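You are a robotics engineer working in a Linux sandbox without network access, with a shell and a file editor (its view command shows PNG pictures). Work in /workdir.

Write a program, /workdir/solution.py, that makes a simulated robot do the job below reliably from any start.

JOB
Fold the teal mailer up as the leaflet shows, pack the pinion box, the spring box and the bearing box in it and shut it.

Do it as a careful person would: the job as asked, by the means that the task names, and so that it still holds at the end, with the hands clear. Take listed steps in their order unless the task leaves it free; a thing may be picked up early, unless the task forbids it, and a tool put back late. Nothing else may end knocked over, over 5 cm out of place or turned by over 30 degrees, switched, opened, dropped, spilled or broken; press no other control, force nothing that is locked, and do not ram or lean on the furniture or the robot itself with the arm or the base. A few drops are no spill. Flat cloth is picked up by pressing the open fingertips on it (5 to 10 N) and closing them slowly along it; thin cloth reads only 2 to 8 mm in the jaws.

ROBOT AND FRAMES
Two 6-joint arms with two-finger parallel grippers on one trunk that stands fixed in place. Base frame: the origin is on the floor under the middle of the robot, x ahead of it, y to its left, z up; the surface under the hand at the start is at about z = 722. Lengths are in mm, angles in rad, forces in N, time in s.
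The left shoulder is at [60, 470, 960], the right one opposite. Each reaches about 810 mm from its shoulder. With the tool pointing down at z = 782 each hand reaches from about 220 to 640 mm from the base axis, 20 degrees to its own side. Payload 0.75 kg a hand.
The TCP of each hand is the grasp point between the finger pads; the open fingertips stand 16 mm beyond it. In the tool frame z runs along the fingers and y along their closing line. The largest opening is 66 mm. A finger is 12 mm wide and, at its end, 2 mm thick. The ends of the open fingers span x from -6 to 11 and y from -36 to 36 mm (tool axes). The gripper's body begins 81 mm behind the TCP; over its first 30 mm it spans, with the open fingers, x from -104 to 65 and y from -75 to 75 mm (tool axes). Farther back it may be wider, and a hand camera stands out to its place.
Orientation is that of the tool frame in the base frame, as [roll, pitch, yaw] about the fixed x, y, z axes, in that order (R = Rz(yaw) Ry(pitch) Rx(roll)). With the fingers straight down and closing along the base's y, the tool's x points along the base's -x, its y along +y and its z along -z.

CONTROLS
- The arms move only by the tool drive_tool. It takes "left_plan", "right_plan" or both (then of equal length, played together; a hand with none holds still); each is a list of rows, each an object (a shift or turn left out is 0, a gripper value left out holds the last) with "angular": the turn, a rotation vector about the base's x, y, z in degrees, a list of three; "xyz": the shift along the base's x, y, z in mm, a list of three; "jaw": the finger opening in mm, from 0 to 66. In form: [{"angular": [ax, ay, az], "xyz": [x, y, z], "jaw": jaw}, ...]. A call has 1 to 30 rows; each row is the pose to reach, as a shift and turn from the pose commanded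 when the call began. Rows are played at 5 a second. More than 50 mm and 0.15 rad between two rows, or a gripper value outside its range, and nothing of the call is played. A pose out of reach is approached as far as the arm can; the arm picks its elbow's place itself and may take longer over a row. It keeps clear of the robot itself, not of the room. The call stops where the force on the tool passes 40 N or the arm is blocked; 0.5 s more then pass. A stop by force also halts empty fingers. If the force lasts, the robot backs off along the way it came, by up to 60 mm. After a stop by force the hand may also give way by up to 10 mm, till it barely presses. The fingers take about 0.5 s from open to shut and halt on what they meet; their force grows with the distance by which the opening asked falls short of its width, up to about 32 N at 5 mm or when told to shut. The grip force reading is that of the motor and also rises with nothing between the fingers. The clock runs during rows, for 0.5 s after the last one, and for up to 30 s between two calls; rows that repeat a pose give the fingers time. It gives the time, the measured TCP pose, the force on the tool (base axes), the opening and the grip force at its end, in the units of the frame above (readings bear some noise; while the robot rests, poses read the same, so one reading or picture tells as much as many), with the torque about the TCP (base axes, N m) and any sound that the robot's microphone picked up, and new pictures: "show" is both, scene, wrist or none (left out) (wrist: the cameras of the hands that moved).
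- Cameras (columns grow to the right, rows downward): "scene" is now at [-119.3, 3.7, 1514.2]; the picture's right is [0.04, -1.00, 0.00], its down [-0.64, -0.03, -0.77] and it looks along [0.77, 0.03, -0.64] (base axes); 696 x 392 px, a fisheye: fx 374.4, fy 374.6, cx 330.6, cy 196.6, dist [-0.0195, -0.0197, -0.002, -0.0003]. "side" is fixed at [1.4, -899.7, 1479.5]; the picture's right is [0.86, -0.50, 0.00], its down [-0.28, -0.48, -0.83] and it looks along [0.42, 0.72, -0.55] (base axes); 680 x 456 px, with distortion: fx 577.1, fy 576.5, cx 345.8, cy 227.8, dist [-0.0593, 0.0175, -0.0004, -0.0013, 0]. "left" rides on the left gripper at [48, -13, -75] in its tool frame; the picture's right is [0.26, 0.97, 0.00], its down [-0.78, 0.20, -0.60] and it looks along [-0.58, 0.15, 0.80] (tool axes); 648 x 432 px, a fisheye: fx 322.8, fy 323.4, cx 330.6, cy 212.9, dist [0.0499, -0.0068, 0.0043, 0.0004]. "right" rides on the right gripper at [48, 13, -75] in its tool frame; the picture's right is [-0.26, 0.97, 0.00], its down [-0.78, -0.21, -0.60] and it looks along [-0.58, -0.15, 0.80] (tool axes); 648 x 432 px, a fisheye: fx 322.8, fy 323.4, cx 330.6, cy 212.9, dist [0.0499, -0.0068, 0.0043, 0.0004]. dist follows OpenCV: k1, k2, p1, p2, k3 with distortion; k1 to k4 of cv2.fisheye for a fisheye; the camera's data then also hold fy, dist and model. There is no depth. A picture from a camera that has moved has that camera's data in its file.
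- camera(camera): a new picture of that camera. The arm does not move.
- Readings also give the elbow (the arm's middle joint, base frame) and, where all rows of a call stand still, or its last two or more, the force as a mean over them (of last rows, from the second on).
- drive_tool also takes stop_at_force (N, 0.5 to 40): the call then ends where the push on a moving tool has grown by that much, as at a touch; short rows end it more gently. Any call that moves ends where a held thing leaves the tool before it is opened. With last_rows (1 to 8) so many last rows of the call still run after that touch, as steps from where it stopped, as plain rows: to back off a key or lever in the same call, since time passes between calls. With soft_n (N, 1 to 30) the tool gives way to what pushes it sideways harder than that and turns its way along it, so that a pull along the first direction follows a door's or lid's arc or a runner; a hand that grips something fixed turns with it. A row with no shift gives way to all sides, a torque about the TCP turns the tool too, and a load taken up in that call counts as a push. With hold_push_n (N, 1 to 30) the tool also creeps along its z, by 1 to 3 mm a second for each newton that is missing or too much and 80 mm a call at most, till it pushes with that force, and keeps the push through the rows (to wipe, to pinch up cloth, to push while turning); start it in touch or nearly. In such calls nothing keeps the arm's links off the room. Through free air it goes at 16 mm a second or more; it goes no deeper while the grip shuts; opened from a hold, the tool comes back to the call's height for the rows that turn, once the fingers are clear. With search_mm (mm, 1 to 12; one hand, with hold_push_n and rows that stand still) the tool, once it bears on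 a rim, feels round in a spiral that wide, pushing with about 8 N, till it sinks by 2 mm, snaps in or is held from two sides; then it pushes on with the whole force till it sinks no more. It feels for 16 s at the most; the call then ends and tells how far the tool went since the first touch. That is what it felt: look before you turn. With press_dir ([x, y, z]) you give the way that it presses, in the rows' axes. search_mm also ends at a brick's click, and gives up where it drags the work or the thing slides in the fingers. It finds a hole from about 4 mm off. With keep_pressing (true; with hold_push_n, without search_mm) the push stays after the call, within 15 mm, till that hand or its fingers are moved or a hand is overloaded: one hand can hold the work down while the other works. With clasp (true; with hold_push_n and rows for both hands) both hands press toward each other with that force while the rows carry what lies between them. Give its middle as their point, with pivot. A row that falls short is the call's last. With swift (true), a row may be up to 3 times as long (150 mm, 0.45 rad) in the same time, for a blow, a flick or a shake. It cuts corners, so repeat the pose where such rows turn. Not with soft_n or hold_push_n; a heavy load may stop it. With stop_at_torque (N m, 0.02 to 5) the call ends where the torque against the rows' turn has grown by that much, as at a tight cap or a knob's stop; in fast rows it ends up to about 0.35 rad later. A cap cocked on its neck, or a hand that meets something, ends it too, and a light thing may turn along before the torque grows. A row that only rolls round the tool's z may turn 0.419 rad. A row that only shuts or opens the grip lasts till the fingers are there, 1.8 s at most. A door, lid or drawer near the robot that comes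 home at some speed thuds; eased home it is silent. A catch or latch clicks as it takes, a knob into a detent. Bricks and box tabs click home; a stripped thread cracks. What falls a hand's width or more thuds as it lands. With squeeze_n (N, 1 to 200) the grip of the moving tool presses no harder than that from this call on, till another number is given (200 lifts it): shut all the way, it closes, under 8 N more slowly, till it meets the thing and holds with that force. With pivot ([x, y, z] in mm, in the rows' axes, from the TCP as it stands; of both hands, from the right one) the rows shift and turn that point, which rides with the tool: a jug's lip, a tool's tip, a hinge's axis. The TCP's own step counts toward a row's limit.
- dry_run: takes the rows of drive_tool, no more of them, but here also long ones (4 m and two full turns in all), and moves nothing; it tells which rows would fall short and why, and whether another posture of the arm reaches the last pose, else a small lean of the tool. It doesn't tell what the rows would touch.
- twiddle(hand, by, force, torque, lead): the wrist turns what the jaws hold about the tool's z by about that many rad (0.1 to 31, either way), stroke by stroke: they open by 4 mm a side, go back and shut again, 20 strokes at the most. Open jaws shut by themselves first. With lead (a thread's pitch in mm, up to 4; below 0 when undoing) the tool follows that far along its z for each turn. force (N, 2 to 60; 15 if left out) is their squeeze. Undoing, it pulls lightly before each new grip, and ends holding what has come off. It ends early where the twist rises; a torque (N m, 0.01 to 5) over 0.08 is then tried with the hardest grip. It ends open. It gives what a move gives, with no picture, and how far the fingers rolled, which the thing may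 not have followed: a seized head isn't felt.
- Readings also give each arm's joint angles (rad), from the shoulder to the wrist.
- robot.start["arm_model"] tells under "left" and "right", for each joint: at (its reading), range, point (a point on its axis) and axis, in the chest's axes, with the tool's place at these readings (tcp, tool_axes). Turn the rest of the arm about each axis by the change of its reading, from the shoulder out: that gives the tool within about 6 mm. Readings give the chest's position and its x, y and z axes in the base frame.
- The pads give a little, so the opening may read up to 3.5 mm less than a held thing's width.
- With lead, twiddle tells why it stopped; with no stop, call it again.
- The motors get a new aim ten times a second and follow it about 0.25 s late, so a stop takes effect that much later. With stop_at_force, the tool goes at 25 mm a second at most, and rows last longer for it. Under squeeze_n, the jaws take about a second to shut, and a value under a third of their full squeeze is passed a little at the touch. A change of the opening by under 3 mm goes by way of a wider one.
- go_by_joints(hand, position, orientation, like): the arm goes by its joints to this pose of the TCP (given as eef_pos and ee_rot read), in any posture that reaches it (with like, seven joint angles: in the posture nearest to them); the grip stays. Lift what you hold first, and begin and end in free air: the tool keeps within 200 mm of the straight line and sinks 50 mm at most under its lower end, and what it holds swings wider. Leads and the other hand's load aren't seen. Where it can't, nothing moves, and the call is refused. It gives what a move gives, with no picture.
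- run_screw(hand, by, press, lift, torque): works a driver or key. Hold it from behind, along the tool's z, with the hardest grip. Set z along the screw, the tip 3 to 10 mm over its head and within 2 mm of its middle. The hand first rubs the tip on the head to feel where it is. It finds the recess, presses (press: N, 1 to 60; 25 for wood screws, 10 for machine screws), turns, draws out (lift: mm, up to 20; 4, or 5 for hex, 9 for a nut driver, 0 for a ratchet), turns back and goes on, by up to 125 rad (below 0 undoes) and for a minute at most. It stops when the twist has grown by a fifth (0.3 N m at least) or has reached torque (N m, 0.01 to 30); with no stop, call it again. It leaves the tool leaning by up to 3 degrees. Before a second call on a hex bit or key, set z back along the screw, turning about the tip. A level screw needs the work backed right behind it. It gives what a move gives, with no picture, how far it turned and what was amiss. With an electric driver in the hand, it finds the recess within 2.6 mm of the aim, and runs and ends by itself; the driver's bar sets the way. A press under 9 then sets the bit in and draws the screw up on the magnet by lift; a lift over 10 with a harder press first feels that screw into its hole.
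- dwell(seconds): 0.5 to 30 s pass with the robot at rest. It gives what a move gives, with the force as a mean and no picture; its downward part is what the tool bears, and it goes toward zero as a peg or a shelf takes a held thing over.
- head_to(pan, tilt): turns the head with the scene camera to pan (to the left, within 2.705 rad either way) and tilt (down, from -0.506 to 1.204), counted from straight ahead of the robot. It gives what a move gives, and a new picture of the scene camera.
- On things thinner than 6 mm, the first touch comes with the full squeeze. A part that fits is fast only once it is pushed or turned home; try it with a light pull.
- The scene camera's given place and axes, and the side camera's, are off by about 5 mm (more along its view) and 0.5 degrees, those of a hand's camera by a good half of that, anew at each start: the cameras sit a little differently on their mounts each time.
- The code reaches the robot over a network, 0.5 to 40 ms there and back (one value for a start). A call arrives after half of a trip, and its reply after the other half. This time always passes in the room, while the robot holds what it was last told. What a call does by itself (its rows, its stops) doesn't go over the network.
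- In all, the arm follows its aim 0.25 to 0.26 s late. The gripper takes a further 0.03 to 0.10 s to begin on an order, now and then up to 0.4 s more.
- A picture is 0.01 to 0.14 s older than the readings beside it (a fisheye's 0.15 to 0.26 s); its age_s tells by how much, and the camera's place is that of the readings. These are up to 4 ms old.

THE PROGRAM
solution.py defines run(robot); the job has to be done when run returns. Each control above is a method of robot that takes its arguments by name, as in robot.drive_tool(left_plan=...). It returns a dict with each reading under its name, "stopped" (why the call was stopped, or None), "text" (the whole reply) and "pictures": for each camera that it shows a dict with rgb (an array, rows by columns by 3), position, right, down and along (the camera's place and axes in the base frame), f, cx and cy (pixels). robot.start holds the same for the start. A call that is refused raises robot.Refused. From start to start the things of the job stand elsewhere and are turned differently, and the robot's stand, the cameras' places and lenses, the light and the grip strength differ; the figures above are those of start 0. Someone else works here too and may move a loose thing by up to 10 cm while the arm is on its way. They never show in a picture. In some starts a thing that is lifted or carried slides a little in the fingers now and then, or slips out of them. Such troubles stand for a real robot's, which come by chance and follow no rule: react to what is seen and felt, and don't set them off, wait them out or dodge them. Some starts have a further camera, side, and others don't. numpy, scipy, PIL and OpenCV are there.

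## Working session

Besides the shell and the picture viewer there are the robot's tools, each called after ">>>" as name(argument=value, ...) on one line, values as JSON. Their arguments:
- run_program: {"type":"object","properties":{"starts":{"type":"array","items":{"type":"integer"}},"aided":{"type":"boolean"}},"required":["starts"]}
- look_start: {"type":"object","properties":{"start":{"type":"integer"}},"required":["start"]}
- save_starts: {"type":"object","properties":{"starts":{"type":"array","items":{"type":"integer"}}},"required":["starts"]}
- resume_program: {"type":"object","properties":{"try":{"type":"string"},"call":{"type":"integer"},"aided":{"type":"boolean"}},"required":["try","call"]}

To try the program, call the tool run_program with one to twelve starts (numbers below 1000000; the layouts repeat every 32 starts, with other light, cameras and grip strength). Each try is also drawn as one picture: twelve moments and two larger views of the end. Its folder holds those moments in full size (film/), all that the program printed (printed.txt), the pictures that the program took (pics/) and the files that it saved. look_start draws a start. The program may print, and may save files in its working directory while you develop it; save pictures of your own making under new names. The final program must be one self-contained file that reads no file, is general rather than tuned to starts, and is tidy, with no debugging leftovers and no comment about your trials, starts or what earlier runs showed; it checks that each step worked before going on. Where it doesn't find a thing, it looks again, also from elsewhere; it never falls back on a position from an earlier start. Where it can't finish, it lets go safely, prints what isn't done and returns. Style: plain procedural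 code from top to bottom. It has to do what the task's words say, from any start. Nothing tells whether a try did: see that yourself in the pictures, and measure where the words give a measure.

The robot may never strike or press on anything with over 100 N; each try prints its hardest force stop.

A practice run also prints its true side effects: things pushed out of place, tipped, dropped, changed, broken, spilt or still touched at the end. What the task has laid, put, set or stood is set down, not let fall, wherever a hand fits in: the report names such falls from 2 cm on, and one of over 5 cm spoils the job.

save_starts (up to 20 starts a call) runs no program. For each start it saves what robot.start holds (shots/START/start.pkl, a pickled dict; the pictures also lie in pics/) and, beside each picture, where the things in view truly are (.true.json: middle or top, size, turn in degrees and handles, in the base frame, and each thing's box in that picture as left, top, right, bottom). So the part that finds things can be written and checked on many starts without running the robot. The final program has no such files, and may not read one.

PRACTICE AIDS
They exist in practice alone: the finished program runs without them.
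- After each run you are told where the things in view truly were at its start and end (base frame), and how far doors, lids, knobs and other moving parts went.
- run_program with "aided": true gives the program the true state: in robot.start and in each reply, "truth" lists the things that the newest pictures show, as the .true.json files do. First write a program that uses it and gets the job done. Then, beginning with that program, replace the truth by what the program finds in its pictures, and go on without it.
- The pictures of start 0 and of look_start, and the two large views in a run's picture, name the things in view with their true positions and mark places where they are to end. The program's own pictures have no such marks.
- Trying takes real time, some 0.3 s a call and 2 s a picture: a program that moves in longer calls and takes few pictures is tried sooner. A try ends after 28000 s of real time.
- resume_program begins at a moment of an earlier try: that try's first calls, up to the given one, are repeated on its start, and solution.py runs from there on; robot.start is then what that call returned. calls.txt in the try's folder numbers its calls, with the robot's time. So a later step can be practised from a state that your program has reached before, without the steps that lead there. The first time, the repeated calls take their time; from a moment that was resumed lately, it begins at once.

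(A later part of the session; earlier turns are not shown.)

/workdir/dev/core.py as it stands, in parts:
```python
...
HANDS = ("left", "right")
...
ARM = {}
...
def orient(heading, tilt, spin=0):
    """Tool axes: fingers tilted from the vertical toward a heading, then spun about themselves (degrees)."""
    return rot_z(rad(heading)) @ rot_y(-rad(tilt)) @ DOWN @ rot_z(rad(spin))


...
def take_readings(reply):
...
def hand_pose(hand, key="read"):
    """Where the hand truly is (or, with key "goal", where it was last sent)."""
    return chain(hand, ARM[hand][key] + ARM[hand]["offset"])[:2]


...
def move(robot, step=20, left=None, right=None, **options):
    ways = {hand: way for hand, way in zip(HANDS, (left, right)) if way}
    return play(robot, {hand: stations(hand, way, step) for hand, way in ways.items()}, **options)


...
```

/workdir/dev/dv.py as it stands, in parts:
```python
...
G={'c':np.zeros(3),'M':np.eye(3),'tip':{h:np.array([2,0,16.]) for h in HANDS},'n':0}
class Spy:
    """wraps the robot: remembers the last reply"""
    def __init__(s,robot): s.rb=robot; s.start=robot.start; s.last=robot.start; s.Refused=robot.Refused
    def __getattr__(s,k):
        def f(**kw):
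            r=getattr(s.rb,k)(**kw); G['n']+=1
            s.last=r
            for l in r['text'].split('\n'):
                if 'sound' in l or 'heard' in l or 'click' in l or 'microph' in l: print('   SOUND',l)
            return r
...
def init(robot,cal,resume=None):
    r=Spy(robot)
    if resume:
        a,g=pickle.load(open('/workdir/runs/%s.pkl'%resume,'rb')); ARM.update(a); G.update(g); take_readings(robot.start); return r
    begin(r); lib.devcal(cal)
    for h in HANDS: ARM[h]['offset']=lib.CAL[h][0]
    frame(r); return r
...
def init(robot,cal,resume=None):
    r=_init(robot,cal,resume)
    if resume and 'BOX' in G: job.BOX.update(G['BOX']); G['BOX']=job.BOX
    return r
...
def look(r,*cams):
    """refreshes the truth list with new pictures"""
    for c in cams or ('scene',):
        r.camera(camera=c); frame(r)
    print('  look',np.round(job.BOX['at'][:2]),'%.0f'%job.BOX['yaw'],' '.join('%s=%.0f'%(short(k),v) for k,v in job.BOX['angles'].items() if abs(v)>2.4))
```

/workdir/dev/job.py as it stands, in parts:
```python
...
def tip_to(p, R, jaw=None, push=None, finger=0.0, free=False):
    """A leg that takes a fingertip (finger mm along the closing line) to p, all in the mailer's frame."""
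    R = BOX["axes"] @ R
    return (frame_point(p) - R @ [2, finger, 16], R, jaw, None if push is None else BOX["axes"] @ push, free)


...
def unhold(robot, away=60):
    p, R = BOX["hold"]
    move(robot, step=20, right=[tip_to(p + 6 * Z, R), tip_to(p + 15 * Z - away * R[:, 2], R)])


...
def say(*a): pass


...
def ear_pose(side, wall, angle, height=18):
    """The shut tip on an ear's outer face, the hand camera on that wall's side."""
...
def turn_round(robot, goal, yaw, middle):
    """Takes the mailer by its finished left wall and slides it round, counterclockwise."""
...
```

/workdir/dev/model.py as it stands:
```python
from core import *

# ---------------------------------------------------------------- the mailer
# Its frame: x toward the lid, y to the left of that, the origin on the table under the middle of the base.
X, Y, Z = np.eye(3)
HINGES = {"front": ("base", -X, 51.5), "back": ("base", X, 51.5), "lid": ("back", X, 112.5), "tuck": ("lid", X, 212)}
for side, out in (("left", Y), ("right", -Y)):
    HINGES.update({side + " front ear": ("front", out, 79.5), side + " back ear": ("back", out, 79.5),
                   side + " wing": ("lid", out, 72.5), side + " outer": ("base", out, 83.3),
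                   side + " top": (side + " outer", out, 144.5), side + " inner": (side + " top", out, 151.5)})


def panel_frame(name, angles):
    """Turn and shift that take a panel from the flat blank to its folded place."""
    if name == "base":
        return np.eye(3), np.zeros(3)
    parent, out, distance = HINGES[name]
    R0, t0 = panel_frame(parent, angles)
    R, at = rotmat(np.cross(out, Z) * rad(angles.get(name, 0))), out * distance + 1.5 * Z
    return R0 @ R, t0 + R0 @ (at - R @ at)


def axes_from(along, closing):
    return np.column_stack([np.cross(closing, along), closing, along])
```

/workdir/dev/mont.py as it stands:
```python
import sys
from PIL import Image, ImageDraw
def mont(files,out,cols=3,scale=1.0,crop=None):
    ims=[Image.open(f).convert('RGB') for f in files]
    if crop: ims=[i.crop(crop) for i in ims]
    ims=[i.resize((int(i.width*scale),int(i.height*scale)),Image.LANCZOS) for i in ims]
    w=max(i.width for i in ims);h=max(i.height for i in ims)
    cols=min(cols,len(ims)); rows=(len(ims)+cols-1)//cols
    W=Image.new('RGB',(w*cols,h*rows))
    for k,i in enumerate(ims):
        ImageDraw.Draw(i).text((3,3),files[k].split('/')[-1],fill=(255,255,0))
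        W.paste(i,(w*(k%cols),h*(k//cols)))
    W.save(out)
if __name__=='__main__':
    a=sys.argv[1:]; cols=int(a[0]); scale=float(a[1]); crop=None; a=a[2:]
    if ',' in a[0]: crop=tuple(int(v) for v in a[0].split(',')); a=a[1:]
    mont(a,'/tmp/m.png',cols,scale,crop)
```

>>> resume_program(try="042_start7", call=138, aided=true)

```text
start 7: the program crashed; ended at 323 s after 26 calls; force stops 1, the hardest at 53 N; side effects: mailer left roll is still touched; picture: runs/043_start7/film.png
truly, at the start (base frame, mm): teal mailer middle [361.0, 133.0, 723.0], turned -87.0 degrees; pinion box middle [329.0, -163.0, 734.0], turned -90.0 degrees; teal mailer inside top [365.0, 134.0, 725.0], turned -87.0 degrees; spring box middle [409.0, -164.0, 734.0], turned -90.0 degrees; bearing box middle [487.0, -165.0, 734.0], turned -90.0 degrees; order tray middle [409.0, -164.0, 728.0], turned -90.0 degrees; teal mailer right inner wall middle [372.0, -47.0, 723.0], turned to -0.0 degrees (shut 90.0, open 0.0); green club t-shirt middle [417.0, -344.0, 748.0], its own corners (two of the hem, then the upper outer ends) [[523.0, -395.0, 724.0], [429.0, -300.0, 724.0], [426.0, -331.0, 728.0], [461.0, -433.0, 723.0]], the middle of its top edge [351.0, -328.0, 726.0], 22% lying open; teal mailer right wall top middle [370.0, -14.0, 723.0], turned to -0.0 degrees (shut 90.0, open 0.0); teal mailer right outer wall middle [368.0, 20.0, 723.0], turned to -0.0 degrees (shut 90.0, open 0.0); teal mailer front wall middle [280.0, 129.0, 723.0], turned to 0.0 degrees (shut 90.0, open 0.0); teal mailer right back ear middle [448.0, 36.0, 723.0], turned to 0.0 degrees (shut 90.0, open 0.0); teal mailer right front ear middle [287.0, 27.0, 723.0], turned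 to -0.0 degrees (shut 90.0, open 0.0); teal mailer left front ear middle [275.0, 231.0, 723.0], turned to -0.0 degrees (shut 90.0, open 0.0); teal mailer back wall middle [443.0, 138.0, 723.0], turned to -0.0 degrees (shut 90.0, open 0.0); teal mailer left outer wall middle [355.0, 247.0, 723.0], turned to -0.0 degrees (shut 90.0, open 0.0)
truly, at the end (base frame, mm): teal mailer middle [370.0, 92.0, 724.0], turned 103.0 degrees; pinion box middle [329.0, -163.0, 734.0], turned -90.0 degrees; teal mailer inside top [367.0, 91.0, 725.0], turned 103.0 degrees; spring box middle [409.0, -164.0, 734.0], turned -90.0 degrees; bearing box middle [487.0, -165.0, 734.0], turned -90.0 degrees; teal mailer left wall top middle [389.0, 14.0, 784.0], turned to 91.9 degrees (shut 90.0, open 0.0); teal mailer left inner wall middle [388.0, 18.0, 755.0], turned to 87.4 degrees (shut 90.0, open 0.0); teal mailer right inner wall middle [329.0, 268.0, 726.0], turned to 3.5 degrees (shut 90.0, open 0.0); teal mailer left outer wall middle [390.0, 11.0, 754.0], turned to 89.7 degrees (shut 90.0, open 0.0); teal mailer left back ear middle [359.0, 7.0, 754.0], turned to 89.4 degrees (shut 90.0, open 0.0); teal mailer front wall middle [420.0, 104.0, 754.0], turned to 91.2 degrees (shut 90.0, open 0.0); teal mailer right wall top middle [336.0, 236.0, 724.0], turned to 0.7 degrees (shut 90.0, open 0.0); teal mailer left lid wing middle [333.0, -14.0, 834.0], turned to -1.5 degrees (shut 90.0, open 0.0); teal mailer back wall middle [318.0, 80.0, 754.0], turned to 85.5 degrees (shut 90.0, open 0.0); teal mailer lid middle [311.0, 78.0, 834.0], turned to -0.7 degrees (shut 90.0, open 0.0); teal mailer right outer wall middle [344.0, 203.0, 724.0], turned to 0.0 degrees (shut 90.0, open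 0.0)
truly, parts that move: teal mailer right inner wall turns from 90 (shut) to 0 (open) degrees: -0 at the start, -0 to 3.5 on the way, 3.5 at the end; teal mailer right wall top turns from 90 (shut) to 0 (open) degrees: -0 at the start, -0 to 0.7 on the way, 0.7 at the end; teal mailer right outer wall turns from 90 (shut) to 0 (open) degrees: -0 at the start, -0.3 to 0.1 on the way, 0 at the end; teal mailer front wall turns from 90 (shut) to 0 (open) degrees: 0 at the start, 0 to 91.2 on the way, 91.2 at the end; teal mailer right back ear turns from 90 (shut) to 0 (open) degrees: 0 at the start, -31.4 to 0 on the way, -31.3 at the end; teal mailer right front ear turns from 90 (shut) to 0 (open) degrees: -0 at the start, -35.9 to 37.3 on the way, 4.8 at the end; teal mailer left front ear turns from 90 (shut) to 0 (open) degrees: -0 at the start, -0 to 90 on the way, 89.5 at the end; teal mailer back wall turns from 90 (shut) to 0 (open) degrees: -0 at the start, -0 to 86.5 on the way, 85.5 at the end
held [-13.3  54.6  63. ] F [-1 -1  6] j0 LWT=91 LIW=88 LOW=90 LFE=89 LBE=89 FW=87 BW=86 RLW=-21 RFE=-36 box(0,0,-0) 
  look [393. 108.] 177 LBE=89 RFE=-36 front=87 LO=90 LT=91 back=86 RBE=-31 LI=88 RW=-21 LFE=89
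rolled [  -9.8 -171.4   17.7] F [ 4 -3 22] j54 LWT=91 RIW=4 LIW=88 LOW=90 LFE=89 LBE=89 RFE=-36 FW=87 box(0,0,-0) 
  look [393. 108.] 177 LBE=89 RFE=-36 front=87 LO=90 RI=4 LT=91 back=86 RBE=-31 LI=88 RW=-21 LFE=89
MARK b 150
ear 120 [ 21.5 -70.6  16.6] F [ 7 -3  4] j0 LWT=91 LIW=88 LOW=90 LFE=89 RBE=-31 LBE=89 RFE=-36 FW=87 box(0,0,-0) 
ear over [ 28.9 -57.5  17.2] F [-9  3 -7] j0 LWT=91 LIW=88 LOW=90 LFE=89 RBE=-31 LBE=89 BW=86 FW=87 box(0,0,-0) 
ear done [  28.8 -159.4   88.8] F [-7  2 -5] j0 LWT=92 LIW=88 LOW=90 LFE=89 LBE=89 FW=87 RLW=-21 RIW=4 BW=86 box(0,0,-0) 
  look [393. 108.] 177 LBE=89 RFE=-36 front=87 LO=90 RI=4 LT=92 back=86 RBE=-31 LI=88 RW=-21 LFE=89
ear 120 [-21.5 -78.1  16.7] F [ 0 -5  5] j0 RFE=37 LWT=92 LIW=88 LFE=90 LOW=90 LBE=90 FW=87 BW=86 box(17,14,13) 
ear over [-29.7 -68.   13.6] F [ 5 -6  7] j0 LWT=92 RFE=34 LIW=88 LFE=90 LOW=90 LBE=90 FW=87 BW=86 box(18,16,14) 
ear done [ -25.6 -159.2   89.2] F [-7  1 -6] j0 LWT=92 LIW=87 LFE=90 LOW=90 LBE=89 FW=91 BW=86 RFE=5 RIW=4 box(22,17,16) 
  look [370.  92.] 193 LBE=89 RFE=5 front=91 LO=90 RI=4 LT=92 back=86 RBE=-31 LI=87 RW=-21 LFE=90
MARK c 162
Traceback (most recent call last):
  File "solution.py", line 13, in run
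    raise_flap(r,'right'); look(r,'side'); mark('d')
    ~~~~~~~~~~^^^^^^^^^^^
  File "/workdir/dev/job.py", line 233, in raise_flap
    move(robot, step=7, left=[leg(216, 2), arc(113, 0.5), arc(112, 10), arc(112, 20)])
    ~~~~^^^^^^^^^^^^^^^^^^^^^^^^^^^^^^^^^^^^^^^^^^^^^^^^^^^^^^^^^^^^^^^^^^^^^^^^^^^^^^
  File "/workdir/dev/core.py", line 196, in move
    return play(robot, {hand: stations(hand, way, step) for hand, way in ways.items()}, **options)
  File "/workdir/dev/core.py", line 190, in play
    raise Trouble(reply["stopped"] or [l for l in reply["text"].split("\n") if "out of reach" in l][0])
core.Trouble: stopped in row 5 (left hand): the force on the tool passed its limit at 53 N (the readings are from after the stop); the commanded pose is now the measured one
```

```bash
cd /workdir; ls runs/043_start7/pics runs/043_start7/film; python3 dev/mont.py 2 1 runs/043_start7/pics/*side.png
```

```text
runs/043_start7/film:
00_246s.png
01_259s.png
02_259s.png
03_265s.png
04_265s.png
05_280s.png
06_280s.png
07_298s.png
08_298s.png
09_315s.png
10_315s.png
11_323s.png

runs/043_start7/pics:
181_scene.json
181_scene.png
185_side.json
185_side.png
194_side.json
194_side.png
199_side.json
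199_side.png
208_side.json
208_side.png
```

View /tmp/m.png

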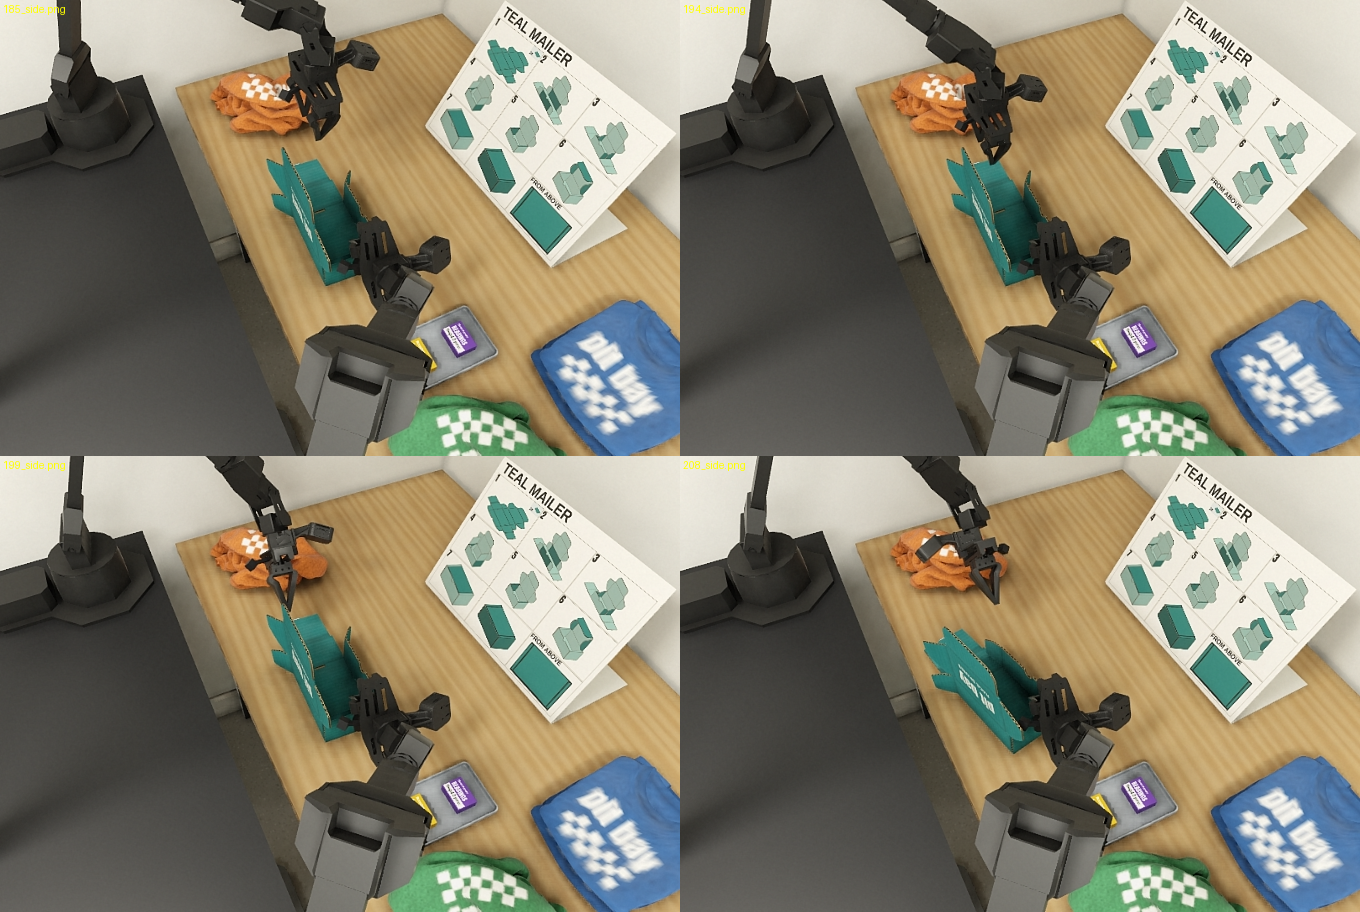

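```bash
cd /workdir; cat runs/043_start7/calls.txt | tail -30 | cut -c1-200; python3 dev/mont.py 3 0.7 runs/043_start7/film/0[3-8]*.png
```

```text
135 263.3 s drive_tool
136 265.4 s drive_tool
137 265.4 s camera
138 265.4 s camera
139 267.9 s drive_tool
140 271.9 s drive_tool
141 273.2 s drive_tool
142 273.2 s camera
143 274.7 s drive_tool
144 275.4 s drive_tool
145 276.2 s drive_tool
146 277.3 s drive_tool
147 278.2 s drive_tool
148 280.3 s drive_tool
149 282.7 s drive_tool
150 282.7 s camera
151 286.4 s drive_tool
152 290.3 s drive_tool
153 291.7 s drive_tool
154 294.8 s drive_tool
155 294.8 s camera
156 298.3 s drive_tool
157 304.9 s drive_tool
158 307.4 s drive_tool
159 310.7 s drive_tool
160 312.0 s drive_tool
161 314.6 s drive_tool
162 314.6 s camera
163 321.1 s drive_tool
164 322.5 s drive_tool
```

View /tmp/m.png

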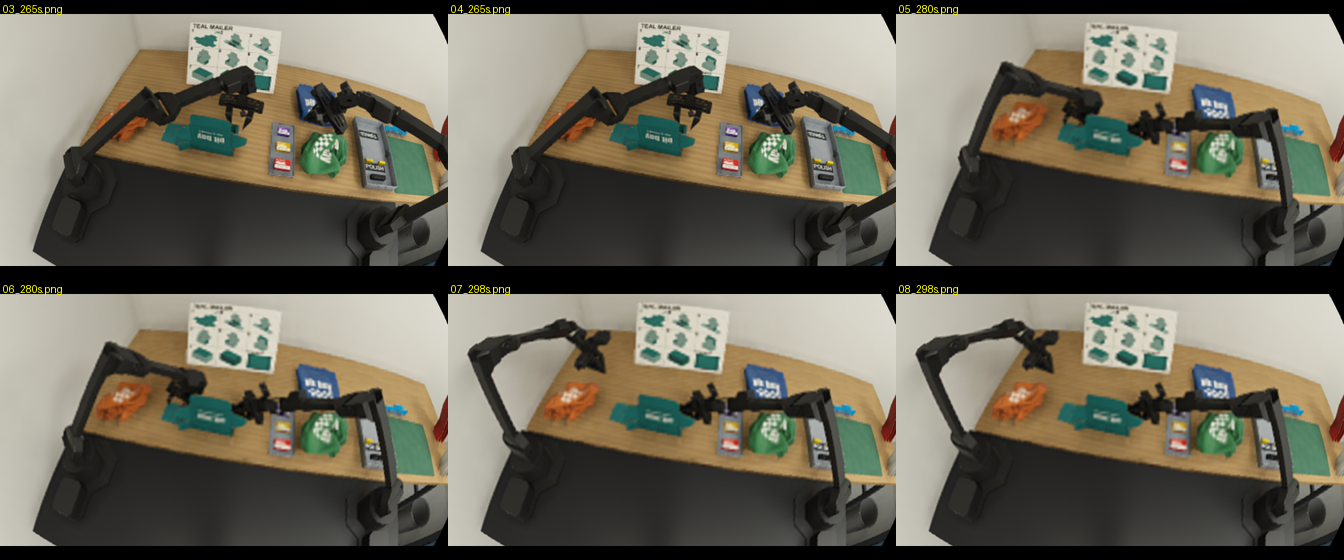

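```bash
cd /workdir; cat > solution.py <<'E'
import sys; sys.path.insert(0,'/workdir/dev')
from dv import *
from job import *
from dv import say
def run(robot):
    r=init(robot,7,'043_start7/b'); h='left'
    def leg(angle, away=0, free=False):
        p, R = ear_pose('right','back', angle)
        return tip_to(p + away * np.array([0, -0.6, 0.8]), R, 0, free=free)
    move(r, step=40, left=[leg(-50, 70, True), leg(-50)]); say(r,'a',h); look(r,'left','side')
    for a in (-25,0,20):
        move(r, step=12, left=[leg(a)]); say(r,'a',h); look(r,'left')
    print(r.last['truth'])
E
```

```text
(no output)
```

>>> resume_program(try="043_start7", call=150, aided=true)

```text
start 7: the program ran to its end; ended at 290 s after 9 calls; force stops 0; side effects: mailer left roll is still touched; picture: runs/044_start7/film.png
truly, at the start (base frame, mm): teal mailer middle [361.0, 133.0, 723.0], turned -87.0 degrees; pinion box middle [329.0, -163.0, 734.0], turned -90.0 degrees; teal mailer inside top [365.0, 134.0, 725.0], turned -87.0 degrees; spring box middle [409.0, -164.0, 734.0], turned -90.0 degrees; bearing box middle [487.0, -165.0, 734.0], turned -90.0 degrees; order tray middle [409.0, -164.0, 728.0], turned -90.0 degrees; teal mailer right inner wall middle [372.0, -47.0, 723.0], turned to -0.0 degrees (shut 90.0, open 0.0); green club t-shirt middle [417.0, -344.0, 748.0], its own corners (two of the hem, then the upper outer ends) [[523.0, -395.0, 724.0], [429.0, -300.0, 724.0], [426.0, -331.0, 728.0], [461.0, -433.0, 723.0]], the middle of its top edge [351.0, -328.0, 726.0], 22% lying open; teal mailer right wall top middle [370.0, -14.0, 723.0], turned to -0.0 degrees (shut 90.0, open 0.0); teal mailer right outer wall middle [368.0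, 20.0, 723.0], turned to -0.0 degrees (shut 90.0, open 0.0); teal mailer front wall middle [280.0, 129.0, 723.0], turned to 0.0 degrees (shut 90.0, open 0.0); teal mailer right back ear middle [448.0, 36.0, 723.0], turned to 0.0 degrees (shut 90.0, open 0.0); teal mailer right front ear middle [287.0, 27.0, 723.0], turned to -0.0 degrees (shut 90.0, open 0.0); teal mailer left front ear middle [275.0, 231.0, 723.0], turned to -0.0 degrees (shut 90.0, open 0.0); teal mailer back wall middle [443.0, 138.0, 723.0], turned to -0.0 degrees (shut 90.0, open 0.0); teal mailer left outer wall middle [355.0, 247.0, 723.0], turned to -0.0 degrees (shut 90.0, open 0.0)
truly, at the end (base frame, mm): teal mailer middle [393.0, 108.0, 723.0], turned 87.0 degrees; pinion box middle [329.0, -163.0, 734.0], turned -90.0 degrees; teal mailer inside top [389.0, 108.0, 725.0], turned 87.0 degrees; spring box middle [409.0, -164.0, 734.0], turned -90.0 degrees; bearing box middle [487.0, -165.0, 734.0], turned -90.0 degrees; teal mailer left wall top middle [389.0, 27.0, 784.0], turned to 91.4 degrees (shut 90.0, open 0.0); teal mailer right back ear middle [332.0, 210.0, 752.0], turned to -31.4 degrees (shut 90.0, open 0.0); teal mailer left inner wall middle [389.0, 31.0, 755.0], turned to 87.9 degrees (shut 90.0, open 0.0); teal mailer left outer wall middle [389.0, 24.0, 754.0], turned to 89.5 degrees (shut 90.0, open 0.0); teal mailer left front ear middle [419.0, 26.0, 754.0], turned to 89.4 degrees (shut 90.0, open 0.0); teal mailer right wall top middle [399.0, 255.0, 724.0], turned to 0.7 degrees (shut 90.0, open 0.0); teal mailer left back ear middle [358.0, 29.0, 754.0], turned to 89.4 degrees (shut 90.0, open 0.0); teal mailer right outer wall middle [398.0, 221.0, 724.0],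 turned to -0.0 degrees (shut 90.0, open 0.0); teal mailer right inner wall middle [401.0, 288.0, 726.0], turned to 3.5 degrees (shut 90.0, open 0.0); teal mailer front wall middle [446.0, 105.0, 754.0], turned to 87.0 degrees (shut 90.0, open 0.0); teal mailer left lid wing middle [331.0, 16.0, 834.0], turned to 0.9 degrees (shut 90.0, open 0.0)
truly, parts that move: teal mailer right inner wall turns from 90 (shut) to 0 (open) degrees: -0 at the start, -0 to 3.5 on the way, 3.5 at the end; teal mailer right wall top turns from 90 (shut) to 0 (open) degrees: -0 at the start, -0 to 0.7 on the way, 0.7 at the end; teal mailer right outer wall turns from 90 (shut) to 0 (open) degrees: -0 at the start, -0.3 to -0 on the way, -0 at the end; teal mailer front wall turns from 90 (shut) to 0 (open) degrees: 0 at the start, 0 to 87 on the way, 87 at the end; teal mailer right back ear turns from 90 (shut) to 0 (open) degrees: 0 at the start, -31.4 to 0 on the way, -31.4 at the end; teal mailer right front ear turns from 90 (shut) to 0 (open) degrees: -0 at the start, -35.9 to -0 on the way, -35.9 at the end; teal mailer left front ear turns from 90 (shut) to 0 (open) degrees: -0 at the start, -0 to 89.4 on the way, 89.4 at the end; teal mailer back wall turns from 90 (shut) to 0 (open) degrees: -0 at the start, -0 to 86.5 on the way, 86.4 at the end
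56.0, 40.0, 16.0], 'yaw': -90.0, 'tilt': 0, 'foot_top_z': [726.0, 742.0]}, {'name': 'bearing box', 'centre': [487.0, -165.0, 734.0], 'size': [50.0, 36.0, 16.0], 'yaw': -90.0, 'tilt': 0, 'foot_top_z': [726.0, 742.0]}, {'name': 'teal mailer left wall top', 'centre': [389.0, 27.0, 784.0], 'moves': 'turns', 'axis': [-1.0, 0.05, 0.0], 'pivot': [389.0, 24.0, 784.0], 'now': 91.4, 'shut_open': [90.0, 0.0]}, {'name': 'teal mailer right back ear', 'centre': [332.0, 210.0, 752.0], 'handles': [[324.0, 224.0, 747.0]], 'moves': 'turns', 'axis': [0.06, 0.0, -1.0], 'pivot': [343.0, 190.0, 755.0], 'now': -31.4, 'shut_open': [90.0, 0.0]}, {'name': 'teal mailer left inner wall', 'centre': [389.0, 31.0, 755.0], 'handles': [[389.0, 32.0, 732.0]], 'moves': 'turns', 'axis': [-1.0, 0.05, 0.0], 'pivot': [389.0, 31.0, 784.0], 'now': 87.9, 'shut_open': [90.0, 0.0]}, {'name': 'teal mailer left outer wall', 'centre': [389.0, 24.0, 754.0], 'moves': 'turns', 'axis': [-1.0, 0.05, 0.0], 'pivot': [389.0, 24.0, 723.0], 'now': 89.5, 'shut_open': [90.0, 0.0]}, {'name': 'teal mailer left front ear', 'centre': [419.0, 26.0, 754.0], 'handles': [[402.0, 27.0, 751.0]], 'moves': 'turns', 'axis': [-0.05, 0.0, -1.0], 'pivot': [442.0, 25.0, 755.0], 'now': 89.4, 'shut_open': [90.0, 0.0]}, {'name': 'teal mailer right wall top', 'centre': [399.0, 255.0, 724.0], 'moves': 'turns', 'axis': [1.0, -0.05, 0.0], 'pivot': [399.0, 252.0, 724.0], 'now': 0.7, 'shut_open': [90.0, 0.0]}, {'name': 'teal mailer right outer wall', 'centre': [398.0, 221.0, 724.0], 'moves': 'turns', 'axis': [1.0, -0.05, 0.0], 'pivot': [397.0, 191.0, 724.0], 'now': -0.0, 'shut_open': [90.0, 0.0]}, {'name': 'teal mailer right inner wall', 'centre': [401.0, 288.0, 726.0], 'handles': [[402.0, 310.0, 727.0]], 'moves': 'turns', 'axis': [1.0, -0.05, 0.0], 'pivot':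 [400.0, 259.0, 724.0], 'now': 3.5, 'shut_open': [90.0, 0.0]}, {'name': 'teal mailer front wall', 'centre': [446.0, 105.0, 754.0], 'moves': 'turns', 'axis': [-0.05, -1.0, 0.0], 'pivot': [444.0, 105.0, 723.0], 'now': 87.0, 'shut_open': [90.0, 0.0]}, {'name': 'teal mailer left lid wing', 'centre': [331.0, 16.0, 834.0], 'handles': [[330.0, -6.0, 844.0]], 'moves': 'turns', 'axis': [-0.05, 0.0, 1.0], 'pivot': [332.0, 38.0, 833.0], 'now': 0.9, 'shut_open': [90.0, 0.0]}, {'name': 'teal mailer right lid wing', 'centre': [331.0, 203.0, 834.0], 'handles': [[324.0, 224.0, 844.0]], 'moves': 'turns', 'axis': [0.05, 0.0, -1.0], 'pivot': [338.0, 182.0, 833.0], 'now': -20.6, 'shut_open': [90.0, 0.0]}]
```

```bash
cd /workdir; python3 dev/mont.py 3 0.7 runs/044_start7/pics/*left.png runs/044_start7/pics/*side.png
```

```text
(no output)
```

View /tmp/m.png

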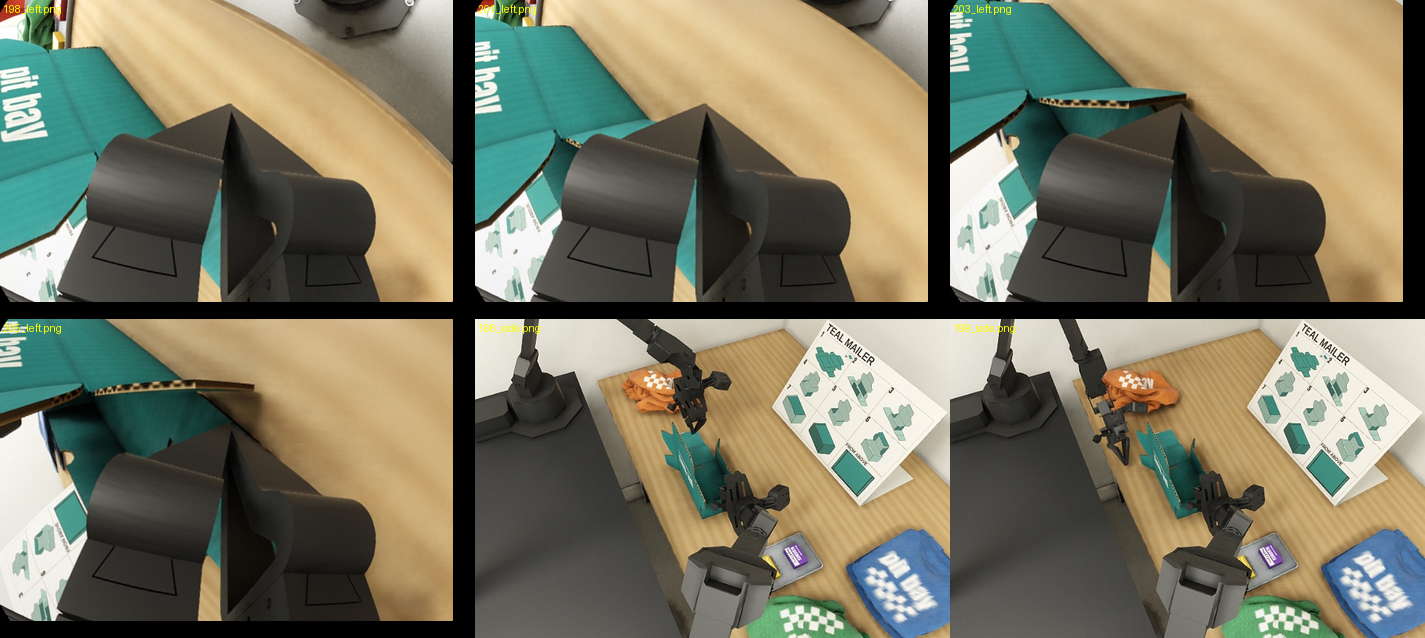

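```bash
cd /workdir; cut -c1-250 runs/044_start7/printed.txt | head; cat dev/lib.py | head -60
```

```text
a [ 118.4 -118.8   15.9] F [ 3 -2  5] j0 LWT=91 LIW=88 LOW=90 LBE=89 RBE=-31 FW=87 BW=86 RLW=-21 box(0,0,-0) 
  look [393. 108.] 177 LBE=89 RFE=-36 front=87 LO=90 RI=4 LT=91 back=86 RBE=-31 LI=88 RW=-21 LFE=89
a [  92.1 -121.7   14.1] F [6 0 4] j0 LWT=91 RBE=-31 LOW=90 FW=87 RLW=-21 BW=86 RIW=4 box(0,0,-0) 
  look [393. 108.] 177 LBE=89 RFE=-36 front=87 LO=90 RI=4 LT=91 back=86 RBE=-31 LI=88 RW=-21 LFE=89
a [  66.7 -124.3   13.9] F [ 7 -1  4] j0 LWT=91 RBE=-31 LOW=90 RIW=4 FW=87 RLW=-21 BW=86 box(0,0,-0) 
  look [393. 108.] 177 LBE=89 RFE=-36 front=87 LO=90 RI=4 LT=91 back=86 RBE=-31 LI=88 RW=-21 LFE=89
a [  53.6 -122.5   14.7] F [5 0 4] j0 LWT=91 RBE=-31 LOW=90 RIW=4 FW=87 RLW=-21 BW=86 box(0,0,-0) 
  look [393. 108.] 177 LBE=89 RFE=-36 front=87 LO=90 RI=4 LT=91 back=86 RBE=-31 LI=88 RW=-21 LFE=89
[{'name': 'teal mailer', 'centre': [393.0, 108.0, 723.0], 'size': [166.0, 103.0, 3.0], 'yaw': 87.0, 'tilt': 0, 'foot_top_z': [722.0, 725.0]}, {'name': 'pinion box', 'centre': [329.0, -163.0, 734.0], 'size': [62.0, 44.0, 16.0], 'yaw': -90.0, 'tilt': 0
import numpy as np, pickle
from kin import *
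D=np.radians
def orient(az,tilt,spin=0): return rz(D(az))@ry(-D(tilt))@np.diag([-1.,1,-1])@rz(D(spin))
class Bot:
    def __init__(s,robot):
        s.robot=robot; s.r=robot.start; s.cmd={h:meas(s.r,h) for h in SH}; s.log=[]
    def rows(s,h,way,step,astep):
        P0,R0=s.cmd[h]; P,R=P0,R0; out=[]
        for w in way:
            P1=P if w[0] is None else np.array(w[0],float); R1=R if w[1] is None else w[1]; j=w[2] if len(w)>2 else None
            v=rv(R1@R.T); n=max(1,int(np.ceil(max(np.linalg.norm(P1-P)/step,np.linalg.norm(v)/astep))))
            for i in range(1,n+1): out.append((P+(P1-P)*i/n,ex(v*i/n)@R,j))
            P,R=P1,R1
        return out
    def go(s,left=None,right=None,step=25,astep=0.12,show='none',**kw):
        pl={h:s.rows(h,w,step,astep) for h,w in (('left',left),('right',right)) if w}
        n=max(len(p) for p in pl.values())
        for p in pl.values(): p+= [p[-1]]*(n-len(p))
        for a in range(0,n,30):
            args={}
            for h,p in pl.items():
                P0,R0=s.cmd[h]; L=[]
                for P,R,j in p[a:a+30]:
                    row={'xyz':[float(v) for v in P-P0],'angular':[float(v) for v in np.degrees(rv(R@R0.T))]}
                    if j is not None: row['jaw']=float(j)
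                    L.append(row)
                args[h+'_plan']=L
            s.r=r=s.robot.drive_tool(show=show if a+30>=n else 'none',**args,**kw)
            for h,p in pl.items():
                s.cmd[h]=meas(r,h) if r['stopped'] else p[a:a+30][-1][:2]
            s.log.append(({h:s.cmd[h] for h in SH},{k:v for k,v in r.items() if k!='pictures'},list(r.get('pictures',{}))))
            if r['stopped']: print('STOP',r['stopped']); break
            for k in r:
                if 'short' in k or 'sound' in k: print('NOTE',k,r[k])
        return r
    def settle(s,h,P,R=None,tol=1.5,n=4,gain=1.0):
        for i in range(n):
            Pm,Rm=meas(s.r,h); e=np.array(P)-Pm
            if np.linalg.norm(e)<tol: break
            s.go(**{h:[(s.cmd[h][0]+gain*e,None)]})
        return s.r
    def pic(s,c):
        s.r2=s.robot.camera(camera=c); return s.r2['pictures'][c]
    def save(s): pickle.dump(s.log,open('log.pkl','wb'))
def angles(r):
    return {t['name'].replace('teal mailer ',''):t['now'] for t in r.get('truth',[]) if 'now' in t and abs(t['now'])>0.9}
def mailer(r):
    for t in r['truth']:
        if t['name']=='teal mailer':
            c=np.array(t['centre']); c[2]=722; return c,rz(D(t['yaw']+90))
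def skew(v): return np.array([[0,-v[2],v[1]],[v[2],0,-v[0]],[-v[1],v[0],0]])
CAL={}
def devcal(s):
    out=pickle.load(open('/workdir/dev/cal1.pkl','rb'))
    for h in SH:
        X=[];y=[]
        for a in out[s,h]:
            P,R,ax,pt=chain(h,a[0]); J=np.vstack([np.cross(ax,P-pt).T,ax.T*200])
            X.append(np.hstack([J*0.03,np.vstack([R,np.zeros((3,3))])*3,np.vstack([skew(R@[48,0,-75])@R,R*200])*0.006])); y.append(np.r_[a[3]-a[1],rv(a[4]@a[2].T)*200])
```

```bash
cd /workdir; python3 - <<'E'
import sys; sys.path.insert(0,'dev')
from dv import *
np.set_printoptions(precision=3)
for n in ('041_start7/e','042_start7/a','043_start7/b','043_start7/c'):
    a,g=pickle.load(open('runs/%s.pkl'%n,'rb'))
    for h in HANDS:
        A=a[h]; print(n,h,'goal',A['goal'],'miss',(A['goal']-A['read'])*1000,'bias',A['bias']*1000,'sense',A['sense'], 'off',A['offset']*1000)
E
ls runs/044_start7; head -c 600 runs/044_start7/pics/198_left.json
```

```text
041_start7/e left goal [ 0.786  0.259  2.052 -0.213  0.673 -2.17 ] miss [-0.14   1.251  2.937 -5.356 -3.834  6.882] bias [ 0.113 11.869  7.828  1.962 -0.939  2.616] sense [ 1. -1. -1.  1.  1. -1.] off [ -1.147   1.876  -4.903 -11.556  18.096 -59.346]
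041_start7/e right goal [ 0.958  0.959  1.368  1.322  0.319 -0.133] miss [  0.473  -4.707   3.886 -35.363   1.531  35.617] bias [0. 0. 0. 0. 0. 0.] sense [ 1.  1. -1.  1. -1. -1.] off [-6.926 -4.191  4.678  0.571 12.625 55.53 ]
042_start7/a left goal [0.854 1.032 0.605 0.162 1.635 0.862] miss [  0.805 -78.358 141.926  -6.912 -97.942 -18.826] bias [ 0.113 11.869  7.828  1.962 -0.939  2.616] sense [-1.    -1.    -1.     0.974  1.     1.   ] off [ -1.147   1.876  -4.903 -11.556  18.096 -59.346]
042_start7/a right goal [ 0.702 -0.12   2.184  0.308  0.59   0.95 ] miss [-11.883  27.064  95.941  36.925 -23.81  -54.461] bias [0. 0. 0. 0. 0. 0.] sense [-1. -1.  1. -1.  1.  1.] off [-6.926 -4.191  4.678  0.571 12.625 55.53 ]
043_start7/b left goal [0.473 0.444 1.878 0.012 0.805 0.479] miss [ -1.141  -8.089   4.916   2.21  -12.817  -4.51 ] bias [ -5.697   1.417  38.618  12.315 -40.    -17.153] sense [-1. -1.  1.  1. -1. -1.] off [ -1.147   1.876  -4.903 -11.556  18.096 -59.346]
043_start7/b right goal [ 0.782  0.862  1.544  1.843  0.657 -0.806] miss [ -4.151 -19.933  22.933 -18.346  -5.823  -3.357] bias [0. 0. 0. 0. 0. 0.] sense [ 1.    1.   -1.    1.    0.79 -1.  ] off [-6.926 -4.191  4.678  0.571 12.625 55.53 ]
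043_start7/c left goal [0.131 0.487 1.988 1.095 0.955 2.477] miss [ -1.042  14.426 -34.359 -25.767  43.298   4.083] bias [ -5.697   1.417  38.618  12.315 -40.    -17.153] sense [-1. -1.  1. -1.  1.  1.] off [ -1.147   1.876  -4.903 -11.556  18.096 -59.346]
043_start7/c right goal [ 0.782  0.862  1.544  1.843  0.657 -0.806] miss [ -3.692 -17.93   19.214 -16.139  -3.403  -0.756] bias [0. 0. 0. 0. 0. 0.] sense [ 1.    1.   -1.    1.    0.79 -1.  ] off [-6.926 -4.191  4.678  0.571 12.625 55.53 ]
calls.txt
film
film.png
pics
printed.txt
solution.py
{"position": [230.7, 273.9, 816.6], "right": [-0.4458, 0.6672, -0.5967], "down": [0.6652, 0.693, 0.278], "along": [0.5991, -0.273, -0.7528], "f": 322.8, "cx": 330.6, "cy": 212.9, "fy": 323.4, "dist": [0.0499, -0.0068, 0.0043, 0.0004], "model": "fisheye", "age_s": 0.203}
```

```bash
cd /workdir; python3 - <<'E'
s=open('dev/dv.py').read()
s=s.replace("""            s.last=r
            for l in r['text'].split('\\n'):
                if 'sound' in l or 'heard' in l or 'click' in l or 'microph' in l: print('   SOUND',l)""","""            s.last=r
            open('texts.txt','a').write('#### %d %s\\n%s\\n'%(G['n'],k,r['text'].split('truth')[0][:2500]))
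            for l in r['text'].split('\\n'):
                if k!='camera' and l and not l.startswith(('left_','right_','clock','chest','head pan','truth')): print('   NOTE',G['n'],l[:260])""")
open('dev/dv.py','w').write(s)
E
cat > solution.py <<'E'
import sys; sys.path.insert(0,'/workdir/dev')
from dv import *
from job import *
from dv import say
def miss(r):
    for h in HANDS: print(h,'miss',hand_pose(h,'goal')[0]-hand_pose(h)[0],(ARM[h]['goal']-ARM[h]['read'])*1000,'cmd-read',ARM[h]['command'][0]-ARM[h]['pose'][0])
def run(robot):
    r=init(robot,7,'041_start7/e'); h='left'; miss(r)
    unhold(r); miss(r)
    move(r,step=40,right=[(np.array([330.,-200,950]),orient(60,30,90),0,None,True)]); miss(r)
    turn_round(r,(392,110),177,(368,147)); miss(r)
    take_readings(r.dwell(seconds=1)); miss(r)
E
```

```text
(no output)
```

>>> resume_program(try="041_start7", call=129, aided=true)

```text
start 7: the program ran to its end; ended at 267 s after 7 calls; force stops 0; side effects: none; picture: runs/045_start7/film.png
truly, at the start (base frame, mm): teal mailer middle [361.0, 133.0, 723.0], turned -87.0 degrees; pinion box middle [329.0, -163.0, 734.0], turned -90.0 degrees; teal mailer inside top [365.0, 134.0, 725.0], turned -87.0 degrees; spring box middle [409.0, -164.0, 734.0], turned -90.0 degrees; bearing box middle [487.0, -165.0, 734.0], turned -90.0 degrees; order tray middle [409.0, -164.0, 728.0], turned -90.0 degrees; teal mailer right inner wall middle [372.0, -47.0, 723.0], turned to -0.0 degrees (shut 90.0, open 0.0); green club t-shirt middle [417.0, -344.0, 748.0], its own corners (two of the hem, then the upper outer ends) [[523.0, -395.0, 724.0], [429.0, -300.0, 724.0], [426.0, -331.0, 728.0], [461.0, -433.0, 723.0]], the middle of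 its top edge [351.0, -328.0, 726.0], 22% lying open; teal mailer right wall top middle [370.0, -14.0, 723.0], turned to -0.0 degrees (shut 90.0, open 0.0); teal mailer right outer wall middle [368.0, 20.0, 723.0], turned to -0.0 degrees (shut 90.0, open 0.0); teal mailer front wall middle [280.0, 129.0, 723.0], turned to 0.0 degrees (shut 90.0, open 0.0); teal mailer right back ear middle [448.0, 36.0, 723.0], turned to 0.0 degrees (shut 90.0, open 0.0); teal mailer right front ear middle [287.0, 27.0, 723.0], turned to -0.0 degrees (shut 90.0, open 0.0); teal mailer left front ear middle [275.0, 231.0, 723.0], turned to -0.0 degrees (shut 90.0, open 0.0); teal mailer back wall middle [443.0, 138.0, 723.0], turned to -0.0 degrees (shut 90.0, open 0.0); teal mailer left outer wall middle [355.0, 247.0, 723.0], turned to -0.0 degrees (shut 90.0, open 0.0)
truly, at the end (base frame, mm): teal mailer middle [393.0, 107.0, 723.0], turned 88.0 degrees; pinion box middle [329.0, -163.0, 734.0], turned -90.0 degrees; teal mailer inside top [389.0, 107.0, 725.0], turned 88.0 degrees; spring box middle [409.0, -164.0, 734.0], turned -90.0 degrees; bearing box middle [487.0, -165.0, 734.0], turned -90.0 degrees; teal mailer left wall top middle [389.0, 27.0, 784.0], turned to 92.8 degrees (shut 90.0, open 0.0); teal mailer left lid wing middle [331.0, 16.0, 834.0], turned to 0.9 degrees (shut 90.0, open 0.0); teal mailer left inner wall middle [390.0, 31.0, 755.0], turned to 86.5 degrees (shut 90.0, open 0.0); teal mailer left outer wall middle [389.0, 24.0, 754.0], turned to 89.5 degrees (shut 90.0, open 0.0); teal mailer left back ear middle [359.0, 28.0, 754.0], turned to 89.4 degrees (shut 90.0, open 0.0); teal mailer lid middle [335.0, 110.0, 834.0], turned to 0.3 degrees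 (shut 90.0, open 0.0); teal mailer tuck flap middle [331.0, 110.0, 911.0], turned to 1.3 degrees (shut 90.0, open 0.0); teal mailer front wall middle [446.0, 105.0, 754.0], turned to 87.0 degrees (shut 90.0, open 0.0); teal mailer back wall middle [340.0, 110.0, 754.0], turned to 86.4 degrees (shut 90.0, open 0.0); teal mailer right lid wing middle [331.0, 203.0, 834.0], turned to -20.6 degrees (shut 90.0, open 0.0); teal mailer right front ear middle [463.0, 202.0, 752.0], turned to -35.9 degrees (shut 90.0, open 0.0)
truly, parts that move: teal mailer right inner wall turns from 90 (shut) to 0 (open) degrees: -0 at the start, -0 to -0 on the way, -0 at the end; teal mailer right wall top turns from 90 (shut) to 0 (open) degrees: -0 at the start, -0 to 0.5 on the way, 0.5 at the end; teal mailer right outer wall turns from 90 (shut) to 0 (open) degrees: -0 at the start, -0 to 0.1 on the way, 0.1 at the end; teal mailer front wall turns from 90 (shut) to 0 (open) degrees: 0 at the start, 0 to 87 on the way, 87 at the end; teal mailer right back ear turns from 90 (shut) to 0 (open) degrees: 0 at the start, -31.4 to 0 on the way, -31.4 at the end; teal mailer right front ear turns from 90 (shut) to 0 (open) degrees: -0 at the start, -35.9 to -0 on the way, -35.9 at the end; teal mailer left front ear turns from 90 (shut) to 0 (open) degrees: -0 at the start, -0 to 89.5 on the way, 89.4 at the end; teal mailer back wall turns from 90 (shut) to 0 (open) degrees: -0 at the start, -0 to 86.5 on the way, 86.4 at the end
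left miss [ 0.3  0.8 -1.1] [-0.2  2.1  2.  -6.  -3.1  6.3] cmd-read [ 2.3 -4.3  6.7]
right miss [-1.2 -1.4 -0.2] [  0.6  -3.7   1.8 -42.1   2.2  43.2] cmd-read [-11.4 -12.  -29.7]
   NOTE 130 right joints allow a turn about the tool's z of: [3.142, -2.793]
   NOTE 130 stops so far: 1, the hardest at 40 N
left miss [-0.5  1.3 -1.8] [-0.7  2.8  3.2 -2.5 -1.6  5.5] cmd-read [ 1.5 -3.8  6. ]
right miss [-15.6 -19.3 -43. ] [  3.5  35.3  55.5 -34.6  -5.3   8.1] cmd-read [-10.  -15.3 -20. ]
   NOTE 131 right joints allow a turn about the tool's z of: [1.92, -4.014]
   NOTE 131 stops so far: 1, the hardest at 40 N
left miss [-0.8  1.6 -2.3] [-1.7  3.2  4.4 -0.1 -2.3  2.9] cmd-read [ 1.2 -3.4  5.5]
right miss [-17.6 -18.3 -44.6] [-14.4  22.9 103.8  37.6 -23.2 -59.8] cmd-read [-15.5 -19.  -35.2]
   NOTE 132 left joints allow a turn about the tool's z of: [0.873, -5.061]
   NOTE 132 stops so far: 1, the hardest at 40 N
   NOTE 133 left joints allow a turn about the tool's z of: [2.967, -3.142]
   NOTE 133 stops so far: 1, the hardest at 40 N
   NOTE 134 left joints allow a turn about the tool's z of: [3.84, -2.094]
   NOTE 134 stops so far: 1, the hardest at 40 N
turned [-10.2  81.   36.3] F [ 16 -15   4] j8 LWT=94 LIW=87 LOW=90 LFE=89 LBE=89 FW=87 BW=86 RFE=-36 box(-0,1,0) tilt[2]
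   NOTE 135 left joints allow a turn about the tool's z of: [3.84, -2.094]
   NOTE 135 stops so far: 1, the hardest at 40 N
left miss [-0.4  1.9 -1.4] [  -0.9  -80.8  160.6   -4.4 -109.7  -22.9] cmd-read [ 3.2 -0.7 16. ]
right miss [-16.8 -16.1 -43.6] [-14.7  27.1  98.1  49.4 -24.6 -68.8] cmd-read [-14.7 -16.8 -34.2]
   NOTE 136 stops so far: 1, the hardest at 40 N
left miss [-0.8  2.  -2.1] [  -0.4  -79.8  161.3   -4.8 -109.4  -22.7] cmd-read [ 2.8 -0.6 15.2]
right miss [-16.8 -16.  -43.6] [-14.5  27.3  97.8  49.2 -24.6 -68.4] cmd-read [-14.7 -16.7 -34.2]
```

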